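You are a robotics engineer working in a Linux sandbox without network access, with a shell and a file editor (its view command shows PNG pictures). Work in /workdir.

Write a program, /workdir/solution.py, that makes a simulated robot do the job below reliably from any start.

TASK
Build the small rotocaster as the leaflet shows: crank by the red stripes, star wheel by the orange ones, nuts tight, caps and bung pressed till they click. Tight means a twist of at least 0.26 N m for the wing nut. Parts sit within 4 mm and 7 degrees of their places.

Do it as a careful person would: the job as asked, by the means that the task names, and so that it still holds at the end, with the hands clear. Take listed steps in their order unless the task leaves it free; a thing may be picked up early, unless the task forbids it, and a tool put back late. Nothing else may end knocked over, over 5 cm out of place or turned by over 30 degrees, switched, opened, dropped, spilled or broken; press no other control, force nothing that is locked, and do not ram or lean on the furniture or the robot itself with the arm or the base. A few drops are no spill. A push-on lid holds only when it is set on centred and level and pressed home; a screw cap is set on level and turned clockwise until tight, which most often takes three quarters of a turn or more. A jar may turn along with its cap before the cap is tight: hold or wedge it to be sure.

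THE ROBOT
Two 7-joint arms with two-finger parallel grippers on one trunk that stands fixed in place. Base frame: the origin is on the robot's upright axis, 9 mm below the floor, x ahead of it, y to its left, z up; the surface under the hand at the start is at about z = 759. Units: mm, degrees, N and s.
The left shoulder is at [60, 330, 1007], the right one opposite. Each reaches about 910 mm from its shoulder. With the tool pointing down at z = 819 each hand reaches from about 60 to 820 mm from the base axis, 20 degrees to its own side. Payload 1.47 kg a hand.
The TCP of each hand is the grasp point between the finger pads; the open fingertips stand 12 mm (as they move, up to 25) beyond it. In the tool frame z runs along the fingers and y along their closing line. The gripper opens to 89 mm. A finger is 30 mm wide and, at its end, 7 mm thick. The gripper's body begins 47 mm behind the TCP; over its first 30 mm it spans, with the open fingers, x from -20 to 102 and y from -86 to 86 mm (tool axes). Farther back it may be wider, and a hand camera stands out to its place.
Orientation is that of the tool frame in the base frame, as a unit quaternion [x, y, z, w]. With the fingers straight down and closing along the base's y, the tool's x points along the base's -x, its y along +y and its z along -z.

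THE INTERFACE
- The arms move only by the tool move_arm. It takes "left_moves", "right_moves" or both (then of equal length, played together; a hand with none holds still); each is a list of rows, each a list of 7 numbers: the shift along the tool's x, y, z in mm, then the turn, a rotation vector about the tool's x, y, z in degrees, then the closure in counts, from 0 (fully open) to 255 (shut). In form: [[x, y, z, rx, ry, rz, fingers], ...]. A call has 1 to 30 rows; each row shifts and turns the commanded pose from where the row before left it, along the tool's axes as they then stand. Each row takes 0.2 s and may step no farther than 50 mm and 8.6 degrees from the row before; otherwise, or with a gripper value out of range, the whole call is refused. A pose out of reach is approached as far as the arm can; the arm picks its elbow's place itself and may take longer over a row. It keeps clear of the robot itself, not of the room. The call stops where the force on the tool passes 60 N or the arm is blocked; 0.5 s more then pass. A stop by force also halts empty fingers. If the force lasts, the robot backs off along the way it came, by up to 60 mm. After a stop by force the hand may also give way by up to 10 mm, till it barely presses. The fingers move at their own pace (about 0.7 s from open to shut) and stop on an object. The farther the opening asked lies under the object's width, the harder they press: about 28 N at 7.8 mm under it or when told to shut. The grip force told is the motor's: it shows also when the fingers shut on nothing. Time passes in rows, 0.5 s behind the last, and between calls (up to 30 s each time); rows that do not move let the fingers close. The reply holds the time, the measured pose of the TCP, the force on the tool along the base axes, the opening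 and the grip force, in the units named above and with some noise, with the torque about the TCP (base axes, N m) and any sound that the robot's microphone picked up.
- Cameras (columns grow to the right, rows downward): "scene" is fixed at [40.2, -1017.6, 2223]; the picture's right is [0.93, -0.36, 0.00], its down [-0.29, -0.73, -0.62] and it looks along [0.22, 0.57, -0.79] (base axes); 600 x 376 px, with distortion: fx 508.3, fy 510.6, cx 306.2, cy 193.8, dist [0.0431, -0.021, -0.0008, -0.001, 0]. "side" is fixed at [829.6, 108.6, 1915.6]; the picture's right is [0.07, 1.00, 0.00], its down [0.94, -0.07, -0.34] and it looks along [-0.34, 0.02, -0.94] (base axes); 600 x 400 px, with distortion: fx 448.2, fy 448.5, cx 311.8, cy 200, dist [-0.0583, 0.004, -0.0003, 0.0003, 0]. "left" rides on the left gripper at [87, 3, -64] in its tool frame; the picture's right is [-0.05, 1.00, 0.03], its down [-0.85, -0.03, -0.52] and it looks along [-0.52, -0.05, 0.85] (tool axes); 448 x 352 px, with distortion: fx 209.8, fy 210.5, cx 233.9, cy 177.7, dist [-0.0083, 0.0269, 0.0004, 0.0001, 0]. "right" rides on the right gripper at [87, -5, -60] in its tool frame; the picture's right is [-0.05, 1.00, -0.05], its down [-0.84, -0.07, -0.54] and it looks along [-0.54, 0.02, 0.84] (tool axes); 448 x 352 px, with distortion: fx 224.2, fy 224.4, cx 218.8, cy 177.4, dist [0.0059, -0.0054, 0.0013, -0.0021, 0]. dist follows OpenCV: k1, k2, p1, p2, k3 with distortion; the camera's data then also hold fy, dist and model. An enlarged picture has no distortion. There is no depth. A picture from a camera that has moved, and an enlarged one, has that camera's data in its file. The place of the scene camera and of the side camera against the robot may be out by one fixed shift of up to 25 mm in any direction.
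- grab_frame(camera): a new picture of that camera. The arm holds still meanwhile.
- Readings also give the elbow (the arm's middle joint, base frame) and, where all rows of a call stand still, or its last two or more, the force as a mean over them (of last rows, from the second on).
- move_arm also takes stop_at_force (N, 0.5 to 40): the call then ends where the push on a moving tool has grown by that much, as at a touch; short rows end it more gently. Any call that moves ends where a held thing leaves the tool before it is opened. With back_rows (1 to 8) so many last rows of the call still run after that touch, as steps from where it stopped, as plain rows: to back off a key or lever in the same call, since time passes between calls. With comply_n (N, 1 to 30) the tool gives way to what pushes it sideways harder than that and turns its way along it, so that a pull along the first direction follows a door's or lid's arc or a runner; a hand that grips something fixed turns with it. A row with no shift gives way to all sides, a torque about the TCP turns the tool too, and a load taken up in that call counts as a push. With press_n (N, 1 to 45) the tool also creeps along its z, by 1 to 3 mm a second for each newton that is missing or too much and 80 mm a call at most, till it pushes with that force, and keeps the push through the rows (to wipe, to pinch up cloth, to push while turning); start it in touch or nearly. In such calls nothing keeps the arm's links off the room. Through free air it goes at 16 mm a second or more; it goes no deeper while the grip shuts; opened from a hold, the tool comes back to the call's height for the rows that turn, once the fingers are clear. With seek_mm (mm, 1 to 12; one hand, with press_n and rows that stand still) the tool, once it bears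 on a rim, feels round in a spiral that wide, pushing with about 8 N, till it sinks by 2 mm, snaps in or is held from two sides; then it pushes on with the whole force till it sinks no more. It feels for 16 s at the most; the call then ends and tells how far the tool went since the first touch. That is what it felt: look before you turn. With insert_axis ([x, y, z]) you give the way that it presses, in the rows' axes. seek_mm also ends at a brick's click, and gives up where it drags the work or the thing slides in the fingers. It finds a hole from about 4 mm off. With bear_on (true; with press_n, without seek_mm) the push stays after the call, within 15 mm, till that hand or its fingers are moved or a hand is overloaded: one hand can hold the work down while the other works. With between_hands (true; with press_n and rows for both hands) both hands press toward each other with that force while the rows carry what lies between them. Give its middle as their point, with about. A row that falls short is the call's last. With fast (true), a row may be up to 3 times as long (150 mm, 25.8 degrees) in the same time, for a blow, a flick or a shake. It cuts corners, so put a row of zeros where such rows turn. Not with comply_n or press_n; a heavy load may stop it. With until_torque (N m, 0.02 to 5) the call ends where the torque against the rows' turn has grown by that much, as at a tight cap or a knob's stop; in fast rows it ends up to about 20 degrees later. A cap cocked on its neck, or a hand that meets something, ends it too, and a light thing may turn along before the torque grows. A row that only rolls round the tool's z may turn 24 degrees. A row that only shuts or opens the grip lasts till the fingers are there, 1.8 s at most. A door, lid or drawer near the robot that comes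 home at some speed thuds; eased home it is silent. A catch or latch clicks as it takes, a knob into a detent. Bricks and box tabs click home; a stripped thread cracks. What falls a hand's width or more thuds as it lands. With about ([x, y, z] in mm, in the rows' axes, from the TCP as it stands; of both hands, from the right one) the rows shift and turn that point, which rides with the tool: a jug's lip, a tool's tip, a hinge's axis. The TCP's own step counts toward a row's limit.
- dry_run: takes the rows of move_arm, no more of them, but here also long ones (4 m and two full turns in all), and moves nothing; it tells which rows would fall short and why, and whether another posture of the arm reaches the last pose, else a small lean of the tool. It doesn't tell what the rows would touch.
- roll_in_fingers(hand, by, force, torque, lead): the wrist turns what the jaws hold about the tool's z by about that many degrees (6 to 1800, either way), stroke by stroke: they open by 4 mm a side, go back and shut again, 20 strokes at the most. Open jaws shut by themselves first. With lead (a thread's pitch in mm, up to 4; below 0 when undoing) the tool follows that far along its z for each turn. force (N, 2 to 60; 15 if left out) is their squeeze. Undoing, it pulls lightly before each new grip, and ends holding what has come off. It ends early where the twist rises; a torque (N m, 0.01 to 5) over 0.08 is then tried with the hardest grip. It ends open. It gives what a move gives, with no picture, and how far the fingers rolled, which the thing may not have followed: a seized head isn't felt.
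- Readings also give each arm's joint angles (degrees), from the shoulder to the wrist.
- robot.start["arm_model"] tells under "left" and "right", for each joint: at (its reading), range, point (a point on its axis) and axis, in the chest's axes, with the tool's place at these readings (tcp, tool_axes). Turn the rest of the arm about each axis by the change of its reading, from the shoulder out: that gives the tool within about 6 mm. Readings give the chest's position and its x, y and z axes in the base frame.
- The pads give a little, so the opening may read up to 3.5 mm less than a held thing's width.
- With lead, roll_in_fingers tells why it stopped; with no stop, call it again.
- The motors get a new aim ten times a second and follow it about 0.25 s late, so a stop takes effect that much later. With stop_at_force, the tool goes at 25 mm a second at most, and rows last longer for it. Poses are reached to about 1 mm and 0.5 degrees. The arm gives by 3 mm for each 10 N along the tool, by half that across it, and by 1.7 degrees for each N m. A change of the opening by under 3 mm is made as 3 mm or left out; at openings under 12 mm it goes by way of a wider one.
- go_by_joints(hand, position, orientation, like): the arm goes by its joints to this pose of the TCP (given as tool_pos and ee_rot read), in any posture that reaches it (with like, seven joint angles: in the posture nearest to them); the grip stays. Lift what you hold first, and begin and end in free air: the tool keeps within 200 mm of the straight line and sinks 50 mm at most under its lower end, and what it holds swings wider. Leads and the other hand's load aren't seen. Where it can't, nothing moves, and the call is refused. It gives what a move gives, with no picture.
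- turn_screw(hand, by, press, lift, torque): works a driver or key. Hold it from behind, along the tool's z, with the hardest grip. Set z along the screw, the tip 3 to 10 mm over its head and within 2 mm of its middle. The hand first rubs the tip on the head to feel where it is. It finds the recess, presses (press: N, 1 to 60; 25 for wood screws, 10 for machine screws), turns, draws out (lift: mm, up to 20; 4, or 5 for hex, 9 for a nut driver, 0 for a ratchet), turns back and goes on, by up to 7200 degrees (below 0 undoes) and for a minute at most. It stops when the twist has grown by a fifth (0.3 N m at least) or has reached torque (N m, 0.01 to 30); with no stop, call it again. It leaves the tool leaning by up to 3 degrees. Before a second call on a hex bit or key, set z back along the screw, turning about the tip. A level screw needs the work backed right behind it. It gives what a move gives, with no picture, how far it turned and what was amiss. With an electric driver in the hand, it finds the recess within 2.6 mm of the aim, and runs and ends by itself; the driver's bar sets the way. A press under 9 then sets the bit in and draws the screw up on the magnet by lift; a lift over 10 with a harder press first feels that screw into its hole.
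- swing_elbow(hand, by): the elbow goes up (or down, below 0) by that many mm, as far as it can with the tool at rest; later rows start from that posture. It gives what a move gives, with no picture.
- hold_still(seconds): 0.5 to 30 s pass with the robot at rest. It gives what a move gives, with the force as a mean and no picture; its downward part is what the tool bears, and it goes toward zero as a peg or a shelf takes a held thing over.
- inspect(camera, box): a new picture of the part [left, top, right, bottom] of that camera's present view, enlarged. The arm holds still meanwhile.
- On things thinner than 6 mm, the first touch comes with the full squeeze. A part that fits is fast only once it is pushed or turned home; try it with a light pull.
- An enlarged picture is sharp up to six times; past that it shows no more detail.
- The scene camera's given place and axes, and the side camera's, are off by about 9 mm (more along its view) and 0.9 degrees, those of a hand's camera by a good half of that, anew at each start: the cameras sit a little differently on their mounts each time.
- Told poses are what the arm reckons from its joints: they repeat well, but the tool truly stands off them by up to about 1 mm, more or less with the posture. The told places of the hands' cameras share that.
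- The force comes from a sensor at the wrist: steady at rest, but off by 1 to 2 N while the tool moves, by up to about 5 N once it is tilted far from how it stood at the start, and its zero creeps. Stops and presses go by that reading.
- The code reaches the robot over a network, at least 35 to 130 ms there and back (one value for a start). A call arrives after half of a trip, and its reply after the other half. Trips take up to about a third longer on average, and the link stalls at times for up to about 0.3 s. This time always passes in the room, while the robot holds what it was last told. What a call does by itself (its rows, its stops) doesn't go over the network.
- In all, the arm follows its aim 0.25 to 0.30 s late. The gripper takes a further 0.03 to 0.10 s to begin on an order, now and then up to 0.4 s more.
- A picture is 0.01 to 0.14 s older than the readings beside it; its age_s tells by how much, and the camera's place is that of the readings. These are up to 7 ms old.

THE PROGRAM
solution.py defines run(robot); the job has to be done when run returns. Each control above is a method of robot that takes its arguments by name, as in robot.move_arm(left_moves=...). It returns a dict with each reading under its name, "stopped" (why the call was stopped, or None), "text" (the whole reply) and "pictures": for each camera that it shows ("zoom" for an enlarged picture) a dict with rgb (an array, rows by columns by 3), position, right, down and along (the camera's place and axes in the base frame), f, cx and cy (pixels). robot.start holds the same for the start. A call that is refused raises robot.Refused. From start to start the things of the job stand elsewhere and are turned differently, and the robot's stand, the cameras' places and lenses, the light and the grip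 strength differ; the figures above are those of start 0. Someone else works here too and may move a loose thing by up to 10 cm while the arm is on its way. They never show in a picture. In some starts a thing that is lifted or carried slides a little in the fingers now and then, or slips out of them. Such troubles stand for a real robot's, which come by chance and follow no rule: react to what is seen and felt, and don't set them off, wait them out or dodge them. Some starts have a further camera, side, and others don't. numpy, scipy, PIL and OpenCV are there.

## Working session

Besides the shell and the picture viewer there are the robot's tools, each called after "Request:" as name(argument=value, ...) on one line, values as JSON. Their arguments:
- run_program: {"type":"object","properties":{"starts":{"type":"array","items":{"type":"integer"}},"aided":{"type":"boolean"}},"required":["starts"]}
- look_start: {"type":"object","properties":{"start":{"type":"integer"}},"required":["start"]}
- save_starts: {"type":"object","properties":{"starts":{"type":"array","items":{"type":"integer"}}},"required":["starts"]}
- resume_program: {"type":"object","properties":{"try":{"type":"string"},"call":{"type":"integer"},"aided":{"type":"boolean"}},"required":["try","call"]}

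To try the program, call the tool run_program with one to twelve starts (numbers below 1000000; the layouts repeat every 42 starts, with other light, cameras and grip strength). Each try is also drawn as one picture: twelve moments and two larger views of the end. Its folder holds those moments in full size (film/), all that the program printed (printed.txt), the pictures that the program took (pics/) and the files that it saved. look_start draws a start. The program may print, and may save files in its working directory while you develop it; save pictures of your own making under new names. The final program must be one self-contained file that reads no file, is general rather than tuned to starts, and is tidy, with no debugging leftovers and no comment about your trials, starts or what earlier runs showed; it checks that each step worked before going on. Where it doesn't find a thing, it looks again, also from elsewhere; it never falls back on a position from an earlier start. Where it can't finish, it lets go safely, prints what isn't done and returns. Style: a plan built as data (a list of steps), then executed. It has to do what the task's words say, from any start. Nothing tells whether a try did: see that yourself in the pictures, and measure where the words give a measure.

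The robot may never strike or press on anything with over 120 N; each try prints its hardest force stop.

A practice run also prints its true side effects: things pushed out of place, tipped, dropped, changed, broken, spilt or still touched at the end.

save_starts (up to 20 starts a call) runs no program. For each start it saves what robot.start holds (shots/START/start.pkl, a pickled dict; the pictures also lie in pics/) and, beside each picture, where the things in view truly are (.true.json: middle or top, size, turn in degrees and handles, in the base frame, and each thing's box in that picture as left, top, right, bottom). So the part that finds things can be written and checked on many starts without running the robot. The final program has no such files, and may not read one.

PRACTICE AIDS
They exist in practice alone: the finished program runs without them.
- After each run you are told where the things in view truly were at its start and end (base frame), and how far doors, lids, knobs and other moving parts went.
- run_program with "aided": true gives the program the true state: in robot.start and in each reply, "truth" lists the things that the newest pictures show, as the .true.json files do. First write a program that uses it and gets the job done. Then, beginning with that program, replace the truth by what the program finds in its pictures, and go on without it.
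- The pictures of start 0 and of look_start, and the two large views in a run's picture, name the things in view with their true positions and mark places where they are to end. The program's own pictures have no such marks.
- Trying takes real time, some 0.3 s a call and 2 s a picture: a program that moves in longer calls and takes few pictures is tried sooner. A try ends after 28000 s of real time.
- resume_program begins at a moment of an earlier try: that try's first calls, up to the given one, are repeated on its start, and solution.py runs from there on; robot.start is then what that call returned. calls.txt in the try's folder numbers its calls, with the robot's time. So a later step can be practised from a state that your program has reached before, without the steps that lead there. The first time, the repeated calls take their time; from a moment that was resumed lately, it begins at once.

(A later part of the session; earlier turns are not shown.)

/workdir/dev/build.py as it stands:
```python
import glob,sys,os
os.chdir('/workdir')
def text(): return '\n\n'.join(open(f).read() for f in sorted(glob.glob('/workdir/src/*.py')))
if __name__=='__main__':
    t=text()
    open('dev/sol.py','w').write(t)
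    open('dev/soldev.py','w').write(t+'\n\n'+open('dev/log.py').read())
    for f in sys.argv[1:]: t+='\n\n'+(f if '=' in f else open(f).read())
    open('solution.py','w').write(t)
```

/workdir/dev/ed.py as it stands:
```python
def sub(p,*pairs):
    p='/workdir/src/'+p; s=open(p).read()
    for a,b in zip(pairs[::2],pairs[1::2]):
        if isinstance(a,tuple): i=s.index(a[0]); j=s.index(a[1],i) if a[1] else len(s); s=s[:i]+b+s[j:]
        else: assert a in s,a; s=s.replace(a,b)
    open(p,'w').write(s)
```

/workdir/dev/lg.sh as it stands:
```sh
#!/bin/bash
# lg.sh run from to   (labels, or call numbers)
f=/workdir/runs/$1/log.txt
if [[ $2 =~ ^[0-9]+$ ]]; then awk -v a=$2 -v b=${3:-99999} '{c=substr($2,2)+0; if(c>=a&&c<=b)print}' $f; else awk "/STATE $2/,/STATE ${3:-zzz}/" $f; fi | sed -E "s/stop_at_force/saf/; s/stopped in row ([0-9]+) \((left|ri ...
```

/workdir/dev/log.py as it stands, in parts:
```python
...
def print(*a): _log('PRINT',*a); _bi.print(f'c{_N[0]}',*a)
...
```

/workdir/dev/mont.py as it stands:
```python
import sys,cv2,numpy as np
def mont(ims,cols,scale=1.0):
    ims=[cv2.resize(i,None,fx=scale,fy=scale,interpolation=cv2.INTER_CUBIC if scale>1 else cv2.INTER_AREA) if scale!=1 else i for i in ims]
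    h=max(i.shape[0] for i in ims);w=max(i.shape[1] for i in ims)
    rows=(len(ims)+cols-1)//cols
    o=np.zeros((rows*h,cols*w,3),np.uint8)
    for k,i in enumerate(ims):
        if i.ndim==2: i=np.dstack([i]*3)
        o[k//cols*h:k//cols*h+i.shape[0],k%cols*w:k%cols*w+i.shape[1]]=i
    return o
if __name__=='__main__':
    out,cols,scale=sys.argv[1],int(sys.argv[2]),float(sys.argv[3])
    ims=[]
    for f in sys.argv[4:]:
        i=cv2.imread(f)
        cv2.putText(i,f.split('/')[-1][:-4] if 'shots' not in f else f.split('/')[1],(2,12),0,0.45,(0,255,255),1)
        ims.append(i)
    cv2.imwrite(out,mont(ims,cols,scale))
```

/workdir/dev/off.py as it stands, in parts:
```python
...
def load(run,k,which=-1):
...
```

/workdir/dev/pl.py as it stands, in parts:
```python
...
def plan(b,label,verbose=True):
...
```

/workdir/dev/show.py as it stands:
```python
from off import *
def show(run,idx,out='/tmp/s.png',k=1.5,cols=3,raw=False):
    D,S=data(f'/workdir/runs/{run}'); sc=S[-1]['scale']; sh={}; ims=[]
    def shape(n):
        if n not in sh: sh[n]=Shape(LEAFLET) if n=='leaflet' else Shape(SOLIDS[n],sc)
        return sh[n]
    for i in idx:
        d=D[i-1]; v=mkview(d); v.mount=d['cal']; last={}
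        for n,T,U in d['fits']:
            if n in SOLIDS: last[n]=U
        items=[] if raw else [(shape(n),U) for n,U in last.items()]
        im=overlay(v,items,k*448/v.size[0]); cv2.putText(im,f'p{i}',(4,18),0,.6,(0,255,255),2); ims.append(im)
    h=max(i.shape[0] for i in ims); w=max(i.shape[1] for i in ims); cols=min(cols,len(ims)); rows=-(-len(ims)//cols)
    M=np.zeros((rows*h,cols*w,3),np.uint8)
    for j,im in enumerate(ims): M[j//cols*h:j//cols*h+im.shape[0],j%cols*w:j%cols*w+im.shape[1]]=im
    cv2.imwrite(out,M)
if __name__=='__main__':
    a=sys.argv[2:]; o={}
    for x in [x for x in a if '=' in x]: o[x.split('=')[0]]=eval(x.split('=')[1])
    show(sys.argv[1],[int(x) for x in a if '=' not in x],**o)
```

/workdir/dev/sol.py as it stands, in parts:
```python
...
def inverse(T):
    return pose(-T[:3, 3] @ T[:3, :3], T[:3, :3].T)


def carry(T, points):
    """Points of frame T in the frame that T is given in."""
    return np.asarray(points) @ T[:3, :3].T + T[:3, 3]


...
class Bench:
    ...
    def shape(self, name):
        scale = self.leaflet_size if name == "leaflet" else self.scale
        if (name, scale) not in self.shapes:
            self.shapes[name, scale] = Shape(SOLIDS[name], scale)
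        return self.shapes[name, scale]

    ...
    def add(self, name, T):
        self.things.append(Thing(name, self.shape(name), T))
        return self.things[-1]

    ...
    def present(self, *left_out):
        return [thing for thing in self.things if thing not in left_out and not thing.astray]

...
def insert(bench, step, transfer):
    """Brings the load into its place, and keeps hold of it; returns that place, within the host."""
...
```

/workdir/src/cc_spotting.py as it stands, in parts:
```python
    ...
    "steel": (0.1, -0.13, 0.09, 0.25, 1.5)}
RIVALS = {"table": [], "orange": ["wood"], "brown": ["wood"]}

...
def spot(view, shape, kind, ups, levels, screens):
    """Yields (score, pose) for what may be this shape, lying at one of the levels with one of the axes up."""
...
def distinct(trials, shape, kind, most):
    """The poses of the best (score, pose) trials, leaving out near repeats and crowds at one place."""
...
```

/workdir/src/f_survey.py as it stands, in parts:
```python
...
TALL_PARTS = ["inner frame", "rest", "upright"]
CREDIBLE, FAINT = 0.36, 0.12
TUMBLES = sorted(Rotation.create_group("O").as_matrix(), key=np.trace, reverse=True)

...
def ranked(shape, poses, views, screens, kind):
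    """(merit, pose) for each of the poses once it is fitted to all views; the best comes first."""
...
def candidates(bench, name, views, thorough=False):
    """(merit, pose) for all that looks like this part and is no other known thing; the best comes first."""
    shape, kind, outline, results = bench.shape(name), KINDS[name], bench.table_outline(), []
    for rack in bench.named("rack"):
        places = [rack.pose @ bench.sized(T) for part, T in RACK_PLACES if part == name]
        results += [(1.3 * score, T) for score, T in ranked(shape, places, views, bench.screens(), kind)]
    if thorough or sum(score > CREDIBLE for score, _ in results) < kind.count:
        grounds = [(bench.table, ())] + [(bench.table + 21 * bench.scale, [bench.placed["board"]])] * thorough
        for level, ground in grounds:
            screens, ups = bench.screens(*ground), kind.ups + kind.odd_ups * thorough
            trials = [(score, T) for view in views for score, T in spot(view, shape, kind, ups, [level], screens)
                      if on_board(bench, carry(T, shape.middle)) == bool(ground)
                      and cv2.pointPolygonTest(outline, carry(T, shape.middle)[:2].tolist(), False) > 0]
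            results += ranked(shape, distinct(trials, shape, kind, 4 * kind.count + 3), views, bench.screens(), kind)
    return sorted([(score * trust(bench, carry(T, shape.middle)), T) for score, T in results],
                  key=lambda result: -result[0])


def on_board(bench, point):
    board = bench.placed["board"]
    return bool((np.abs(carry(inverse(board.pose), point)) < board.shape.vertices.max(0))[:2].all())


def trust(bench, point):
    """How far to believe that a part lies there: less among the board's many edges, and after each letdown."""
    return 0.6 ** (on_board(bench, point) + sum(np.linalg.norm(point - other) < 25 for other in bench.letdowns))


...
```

```bash
cd /workdir && cat dev/off.py dev/ed.py dev/ex.py dev/pl.py; cat dev/drop.py
```

```text
import sys; sys.path.insert(0,'/workdir/dev')
from soldev import *
import soldev as sd
from builtins import print
sd._log=lambda *a:None
import sol
for _n in ("sight","fit_in_hand","host_in","examine","candidates"): globals()[_n]=getattr(sol,_n)
from mont import mont
import pickle,json,glob,time
np.set_printoptions(precision=2,suppress=True,linewidth=170)
NAMES={'caster base board':'board','frame rest':'rest','striker peg':'peg','lower mould half':'lower mould','upper mould half':'upper mould','clamp batten':'batten','black bearing cap':'black cap','blue bearing cap':'blue cap'}
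def data(r):
    D,S=pickle.load(open(r+'/data.pkl','rb'))
    for d in D: d['dir']=r
    return D,S
def mkview(d):
    if isinstance(d['rgb'],tuple):
        f=open(d['dir']+'/rgb.bin','rb'); f.seek(d['rgb'][0]); d['rgb']=cv2.imdecode(np.frombuffer(f.read(d['rgb'][1]),np.uint8),1)
    v=View.__new__(View); K=d['K']
    View.__init__(v,dict(f=K[0,0],fy=K[1,1],cx=K[0,2]+.5,cy=K[1,2]+.5,rgb=d['rgb']),d['carrier'],d['mount'])
    v.hand=v.side=d['side']; v.name=d.get('name'); v.fingers=Arm.fingers(NS(gap=d.get('gap',88.8))); v.told=d.get('told',d['carrier']); v.jacobian=d.get('jacobian')
    return v
def truth(k):
    out=[]
    for f in sorted(glob.glob(f'/workdir/shots/{k}/pics/*.true.json')):
        for t in json.load(open(f))['things']:
            if not any(t['centre']==u['centre'] for u in out): t['name']=NAMES.get(t['name'],t['name']); out.append(t)
    return out
def overlay(v,items,k=1,screens=None):
    im=cv2.resize(v.rgb.clip(0,255).astype(np.uint8)[...,::-1],None,fx=k,fy=k,interpolation=cv2.INTER_CUBIC)
    for sh,T in items:
        i,px,n,o=visible_edges(v,sh,T,[x for x in items if x[1] is not T] if screens is None else screens)
        for p,oo in zip((px+.5)*k-.5,o): im[int(round(p[1])),int(round(p[0]))]=(0,255,0) if oo else (255,255,0)
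    return im[::-1,::-1].copy()
def views(k,run='008'):
    D,s,z=pickle.load(open(f'/workdir/runs/{run}_start{k}/cal.pkl','rb')); V=[]
    for d in D:
        v=mkview(d); v.mount=d['cal']; v.hand=v.side; V.append(v)
    return V,s,z
from types import SimpleNamespace as NS
def fakebench(k): return Bench(NS(start=pickle.load(open(f'/workdir/shots/{k}/start.pkl','rb'))))
def compare(b,k):
    tr=truth(k); o=[]
    for t in b.things:
        e=min([np.linalg.norm((t.middle-u['centre'])[:2]) for u in tr if u['name']==t.name],default=-1)
        o.append(f"{t.name[:7]}:{getattr(t,'score',0):.2f}/{e:.0f}".replace('0.','.').replace('/-1',''))
    print(k,round(b.scale,3),round(b.table,1),missing(b),' '.join(o))
def load(run,k,which=-1):
    r=f'/workdir/runs/{run:03d}_start{k}'; D,S=data(r); f=Bench(NS(start=pickle.load(open(r+'/start.pkl','rb'))))
    s=[s for s in S if s['label']==which][0] if isinstance(which,str) else S[which] if which<30 else [s for s in S if s['call']==which][-1]
    b=sd._thaw(s,f)
    class L(list):
        def __getitem__(self,i):
            if isinstance(i,slice): return [self[j] for j in range(len(D))[i]]
            v=mkview(D[i]); v.arm=b.arms[v.side=='right']; v.mount=v.arm.mount; v.gap=D[i]['gap']; v.d=D[i]; return v
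    return b,L(D)
def sub(p,*pairs):
    p='/workdir/src/'+p; s=open(p).read()
    for a,b in zip(pairs[::2],pairs[1::2]):
        if isinstance(a,tuple): i=s.index(a[0]); j=s.index(a[1],i) if a[1] else len(s); s=s[:i]+b+s[j:]
        else: assert a in s,a; s=s.replace(a,b)
    open(p,'w').write(s)
from off import *
import re
def cases(run,k):
    for m in re.finditer(r'c(\d+) p(\d+)\]  examine ([a-z ]+) ([\d.]+) ',open(f'/workdir/runs/{run:03d}_start{k}/log.txt').read()): yield int(m[1]),int(m[2]),m[3],float(m[4])
def redo(run,k,calls=None):
    b,V=load(run,k); D,S=data(f'/workdir/runs/{run:03d}_start{k}')
    for c,p,name,old in cases(run,k):
        if calls and c not in calls: continue
        T0=[f for f in D[p-1]['fits'] if f[0]==name][0][1]
        vs=[V[i] for i in range(p-3,p) if D[i]['gap']<1 and any(n==name and np.allclose(T,T0) for n,T in D[i]['things'])]
        b.things=[]; 
        for n,T in D[p-1]['things']:
            t=b.add(n,T)
            if n==name and np.allclose(T,T0): th=t
        sol.close_ups=lambda *a:vs; t=time.time()
        r=sol.examine(b,th); print(run,k,c,name,len(vs),old,'->',round(r,2),th.middle.round(1),th.pose[2,:3],round(time.time()-t),'s',flush=True)
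if __name__=='__main__':
    for a in sys.argv[1:]:
        r,k,*c=map(int,a.split(':')); redo(r,k,c)
from off import *
import sol
def plan(b,label,verbose=True):
    step=[s for s in make_plan(*b.caps) if s.label==label][0]; t=time.time()
    goal=b.placed[step.host].pose @ b.sized(step.at); parts=[p for p in b.named(step.part) if not p.host]; planners=[Planner(b,p) for p in parts]
    try: thing,route=best_route(b,step,parts,goal)
    except Trouble:
        thing,route=None,[]
        for p in parts: p.astray=False
    if not verbose: return route,thing
    print(label,'goal',goal[:3,3].round(),[p.thing.middle[:2].round() for p in planners],round(time.time()-t,1),*[f"{p.arm.side[0]}{p.cost:.0f}{[int(round(angle((T@inverse(p.hold))[:3,2],-Z))) for T in(p.start,p.goal)]}{p.goal[:2,3].round()}" for p in route])
    return planners
if __name__=='__main__':
  for r,k,l in[(26,6,"red-side upright's cap"),(26,8,"plain-side frame cap")]:
    b,V=load(r,k,l); P=plan(b,l); print('  spots',[s[:2] for s in free_spots(b,P[0].thing)])
_DROPPED=set(); DROP=0.5
@_wrap('insert')
def _(f,b,step,tr):
    rnd=np.random.default_rng(int(abs(tr.goal[:3,3]).sum()*100))
    if step.label not in _DROPPED:
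        _DROPPED.add(step.label)
        p={'wing nut':.8,'bung':1,'outer frame':.3,'inner frame':.5,'blue cap':0,'black cap':0,'peg':0,'rest':0,'upright':0}.get(step.part,DROP)
        if rnd.uniform()<p:
            arm=tr.arm; th=arm.load
            path=b.route(arm,b.over(arm,tr.goal@inverse(arm.hold),45,SLIDE),b.obstacles(th))
            n=1+int(rnd.uniform(0,.5)*len(path))
            while n>1 and np.linalg.norm((path[n-1]-b.placed['board'].pose)[:2,3])<190: n-=1
            arm.move(*path[:n])
            arm.move(arm.within_reach(nudged(arm.aim,[0,0,10 if step.part=='wing nut' else 1,*rnd.normal(0,25 if step.part=='wing nut' else 2,2).clip(-30,30),0])))
            _log('DROP',th.name,(arm.tool@arm.hold)[:3,3].round())
            arm.load=None; th.pose,th.astray=arm.tool@arm.hold,True
            arm.grip(min(arm.gap+6,88)); arm.grip(min(arm.gap+6,88))
            raise Trouble(f'the {th.name} was dropped')
    return f(b,step,tr)
```

```bash
cd /workdir/dev && cat > /tmp/e1.py <<'E'
import sys; sys.path.insert(0,'/workdir/dev')
from ed import sub
sub('f_survey.py',
'CREDIBLE, FAINT = 0.36, 0.12\n','GROUNDS = {"board": 21, "rack": 26}  # what else a fallen part may lie on, and how high\nCREDIBLE, FAINT = 0.36, 0.12\n',
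('        grounds = [(bench.table, ())]','            results += ranked(shape, distinct(trials, shape, kind, 4 * kind.count'),
'''        for ground in [None] + [thing for thing in bench.present() if thorough and thing.name in GROUNDS]:
            level = bench.table + (GROUNDS[ground.name] * bench.scale if ground else 0)
            screens, ups = bench.screens(ground), kind.ups + kind.odd_ups * thorough
            trials = [(score, T) for view in views for score, T in spot(view, shape, kind, ups, [level], screens)
                      if ground_under(bench, carry(T, shape.middle)) is ground
                      and cv2.pointPolygonTest(outline, carry(T, shape.middle)[:2].tolist(), False) > 0]
''',
('def on_board(bench, point):','def trust('),
'''def ground_under(bench, point):
    """The board or the rack, if the point lies over it."""
    for thing in bench.present():
        if thing.name in GROUNDS and (np.abs(carry(inverse(thing.pose), point)) < thing.shape.vertices.max(0))[:2].all():
            return thing
    return None


def on_board(bench, point):
    return ground_under(bench, point) is bench.placed["board"]


''')
sub('cc_spotting.py','"brown": ["wood"]}','"brown": ["wood"], "yellow": ["wood"]}')
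E
python3 /tmp/e1.py && cd .. && python3 dev/build.py dev/log.py "_LIMIT=12000" && cd dev && grep -n "DROP lower" -A8 ../runs/033_start57/log.txt | cut -c1-80; cat > /tmp/t1.py <<'E'
from off import *
for k,call,p,name in[(56,1309,223,'bung'),(59,1391,270,'bung'),(61,1308,217,'bung')]:
    b,V=load(33,k,call); b.things=[t for t in b.things if not t.astray]
    vs=V[p-1:p+2]
    print(k,[(round(s,2),carry(T,b.shape(name).middle).round(),T[2,:3].round(1)) for s,T in candidates(b,name,vs,True)[:4]])
E
cp /tmp/t1.py t1.py; python3 t1.py
```

```text
424:[1268s c769 p144] DROP lower mould [ 710. -376.  909.]
425-[1269s c770 p144]    move r {} ->  {'heard': 'thud'} [ 711.8 -376.   942.6] 
426-[1270s c771 p144] PRINT lower mould: the lower mould was dropped
427-[1271s c773 p144]   (state)
428-[1273s c775 p144]    go_b r {} ->   [ 650.9 -490.6 1050.4] F [ 0.6 -0.3 -0.9
429-[1275s c777 p145]    go_b r {} ->   [ 527.9 -371.9 1020.9] F [ 0.   0.5 -0.6
430-[1278s c779 p146]    go_b r {} ->   [ 684.9 -256.3 1053.9] F [ 0.4 -0.2 -0.7
431-[1280s c780 p147]  cand lower mould True (0.13, [656, -265, 754]) (0.08, [66
432-[1282s c781 p147]    go_b r {} ->   [ 630.7 -271.3  901.5] F [ 0.   0.1 -0.7
56 [(np.float64(0.52), array([ 692., -475.,  787.]), array([-0., -0.,  1.])), (np.float64(0.41), array([ 693., -475.,  787.]), array([-0., -0., -1.])), (np.float64(0.23), array([ 696., -468.,  781.]), array([ 1., -0.,  0.])), (np.float64(0.22), array([ 690., -475.,  781.]), array([ 1., -0.,  0.]))]
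59 [(np.float64(0.27), array([ 756., -376.,  786.]), array([ 1.,  0., -0.])), (np.float64(0.24), array([ 753., -376.,  786.]), array([ 1., -0., -0.])), (np.float64(0.21), array([ 755., -375.,  792.]), array([-0., -0.,  1.])), (np.float64(0.18), array([ 755., -376.,  792.]), array([-0.,  0., -1.]))]
61 [(np.float64(0.39), array([ 660., -237.,  782.]), array([ 1., -0.,  0.])), (np.float64(0.33), array([ 660., -235.,  788.]), array([ 0., -0.,  1.])), (np.float64(0.32), array([ 662., -235.,  782.]), array([1., 0., 0.])), (np.float64(0.31), array([ 661., -238.,  782.]), array([1., 0., 0.]))]
```

```bash
cd /workdir/dev && cat > t1.py <<'E'
from off import *
from pl import plan
for k,call,p,name in[(56,1309,223,'bung'),(59,1391,270,'bung'),(61,1308,217,'bung'),(57,773,145,'lower mould')]:
    b,V=load(33,k,call); b.things=[t for t in b.things if not t.astray]
    vs=V[p-1:p+2]
    C=candidates(b,name,vs,True)
    print(k,[(round(s,2),carry(T,b.shape(name).middle).round(),T[2,:3].round(1)) for s,T in C[:2]])
    b.add(name,C[0][1]); plan(b,name)
E
python3 t1.py; python3 show.py 033_start57 145 146 147 k=1 cols=3
```

```text
56 [(np.float64(0.52), array([ 692., -475.,  787.]), array([-0., -0.,  1.])), (np.float64(0.41), array([ 693., -475.,  787.]), array([-0., -0., -1.]))]
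bung goal [ 546. -105.  923.] [array([ 692., -475.])] 0.4 r1[0, 0][ 546. -105.]
59 [(np.float64(0.27), array([ 756., -376.,  786.]), array([ 1.,  0., -0.])), (np.float64(0.24), array([ 753., -376.,  786.]), array([ 1., -0., -0.]))]
bung goal [604. -72. 928.] [array([ 756., -376.])] 8.2 r19[53, 38][360.  60.] r1[0, 0][604. -72.]
61 [(np.float64(0.39), array([ 660., -237.,  782.]), array([ 1., -0.,  0.])), (np.float64(0.33), array([ 660., -235.,  788.]), array([ 0., -0.,  1.]))]
bung goal [492.  47. 928.] [array([ 660., -237.])] 8.7 r19[52, 38][315. -85.] r1[0, 0][492.  47.]
57 [(np.float64(0.65), array([ 712., -375.,  796.]), array([-0.,  0.,  1.])), (np.float64(0.4), array([ 713., -375.,  796.]), array([-0.,  0.,  1.]))]
lower mould goal [540. -41. 896.] [array([ 712., -375.])] 1.4 r4[0, 0][540. -41.]
```

View /tmp/s.png

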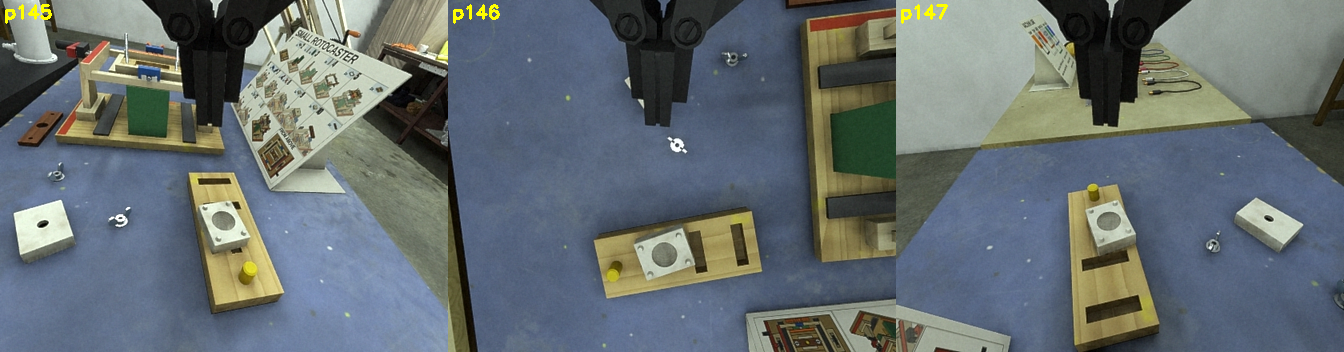

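```bash
cd /workdir && dev/lg.sh 033_start56 834 900 | grep -v go_b | cut -c1-170
```

```text
[c834 p161] DROP wing nut [589. -309. 978.]
[c835 p161] r {} {heard: thud} [585. -297.4 1012.3] F [-.1 -.8 .3] M [.12 -.03 .01] g 10.0
[c836 p161] PRINT first wing nut: the wing nut was dropped
[c838 p161] (state)
[c845 p164] cand wing nut True (0.4, [630, -425, 747]) (0.37, [622, -433, 747]) (0.37, [635, -439, 747]) (0.36, [634, -437, 747])
[c852 p167] examine wing nut .71 [625.1 -431.4 756.7] [-. . -1.]
[c852 p167] take wing nut right 1.03 [0, 0] w 3.15 [522. -605. 757.]
[c855 p168] sight wing nut [.7 -. .] [-. . .3] sup .88
[c864 p168] PRINT first wing nut: the wing nut has slipped out of the fingers
[c866 p168] (state)
[c872 p171] cand wing nut True (0.58, [482, -659, 747]) (0.55, [482, -659, 747]) (0.48, [482, -659, 747]) (0.37, [482, -653, 756])
[c878 p174] examine wing nut .64 [482. -659.3 756.9] [-.02 .01 1.]
[c878 p174] take wing nut right 3.04 [1, 0] w 3.15 [482. -659. 757.]
[c881 p175] sight wing nut [.2 -. .] [-. -. .3] sup .88
[c892 p176] hand wing nut [-.6 .1 -.3] [-. -.7 -.] sup .93
[c893 p177] sight inner frame [-.4 -. .] [. -. .] sup .81
[c897 p178] hand wing nut [.1 . -.1] [-. -.1 .] sup .91
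[c897 p178] host inner frame [.1 -.4 -.5] [. -.1 .] sup .91
```

```bash
cd /workdir && dev/lg.sh 033_start56 855 865 | cut -c1-170; echo; dev/lg.sh 033_start56 1048 1135 | grep -v go_b | cut -c1-170 | head -60; grep -n "^ *86[0-4]\|^ *106[2-5]" runs/033_start56/calls.txt | cut -c1-200
```

```text
[c855 p168] sight wing nut [.7 -. .] [-. . .3] sup .88
[c864 p168] go_b r
[c864 p168] PRINT first wing nut: the wing nut has slipped out of the fingers

[c1049 p192] cand wing nut True (0.52, [326, 71, 756]) (0.43, [321, 60, 747]) (0.43, [327, 66, 747]) (0.41, [327, 67, 747])
[c1053 p194] examine wing nut .63 [330.1 62.5 752.4] [-.01 .92 -.4]
[c1053 p194] take wing nut left 24.13 [38, 47] w 36.78 [330. 63. 752.]
[c1057 p195] sight wing nut [-.2 -.2 .2] [-.5 . -.6] sup .92
[c1064 p195] set_down [445. 140. 764.]
[c1065 p195] l {} stopped in row 2 (left hand): the held thing left the tool; the commanded pose is now the measured one [331.3 55.4 829.5] F [-.5 -.1 .5] M [-.03 -.08 -.
[c1065 p195] PRINT second wing nut: the wing nut has slipped out of the fingers
[c1067 p195] (state)
[c1073 p198] cand wing nut True (0.51, [272, -6, 756]) (0.44, [280, -8, 747]) (0.44, [274, -12, 747]) (0.41, [287, -11, 747])
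[c1080 p201] examine wing nut .63 [279.3 -12.3 752.5] [-.01 -.92 -.4]
[c1080 p201] take wing nut right 24.91 [39, 47] w 36.78 [279. -12. 753.]
[c1086 p202] sight wing nut [1.2 .4 -1.] [1.9 . 2.4] sup .81
[c1093 p202] set_down [350. 60. 764.]
[c1097 p203] hand wing nut [-.9 .1 1.2] [. 1. -.6] sup .86
[c1100 p203] r {saf: 2.5} TOUCH [349.2 38.8 774.6] F [.7 1. .1] M [-.08 .07 .04] g 36.0
[c1103 p203] take wing nut left 12.67 [28, 0] w 3.15 [350. 64. 760.]
[c1109 p204] sight wing nut [-1.5 -1.1 -.6] [. -.6 1.1] sup .59
[c1114 p206] examine wing nut .59 [349.4 60.4 756.6] [-. -.01 1.]
[c1114 p206] take wing nut left 1.03 [0, 0] w 3.15 [349. 60. 757.]
[c1117 p207] sight wing nut [-.4 -.1 .] [. -. .] sup .85
[c1125 p208] hand wing nut [. . .1] [.1 .3 .] sup .93
[c1126 p209] sight inner frame [-.3 1.8 .] [-. -. .1] sup .85
[c1130 p210] hand wing nut [-.1 -.1 .] [.1 .2 -.1] sup .92
[c1130 p210] host inner frame [.1 -.1 -.1] [. . .] sup .93
[c1133 p210] l {saf: 3} TOUCH [542.6 -58.5 973.1] F [-.1 -.3 .6] M [.09 -.06 .01] g 3.2
[c1134 p210] l {p4} [543. -58.8 973.] F [-1.6 1. 4.4] M [.16 .01 .] g 3.2
[c1134 p210] SHORT 4.85
[c1135 p210] l {p1} [543. -58.8 973.] F [-.6 .2 2.8] M [.09 -.05 .] g 3.2
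860:860 1340.6 s move_arm
861:861 1342.0 s move_arm
862:862 1343.4 s move_arm
863:863 1344.4 s move_arm
864:864 1346.1 s go_by_joints
1062:1062 1682.8 s move_arm
1063:1063 1684.0 s move_arm
1064:1064 1685.5 s move_arm
1065:1065 1686.5 s move_arm
```

```bash
cd /workdir && rm -f STOP dev/t1.py && python3 dev/build.py dev/log.py "_LIMIT=12000" && grep -c DROP solution.py
```

```text
0
```

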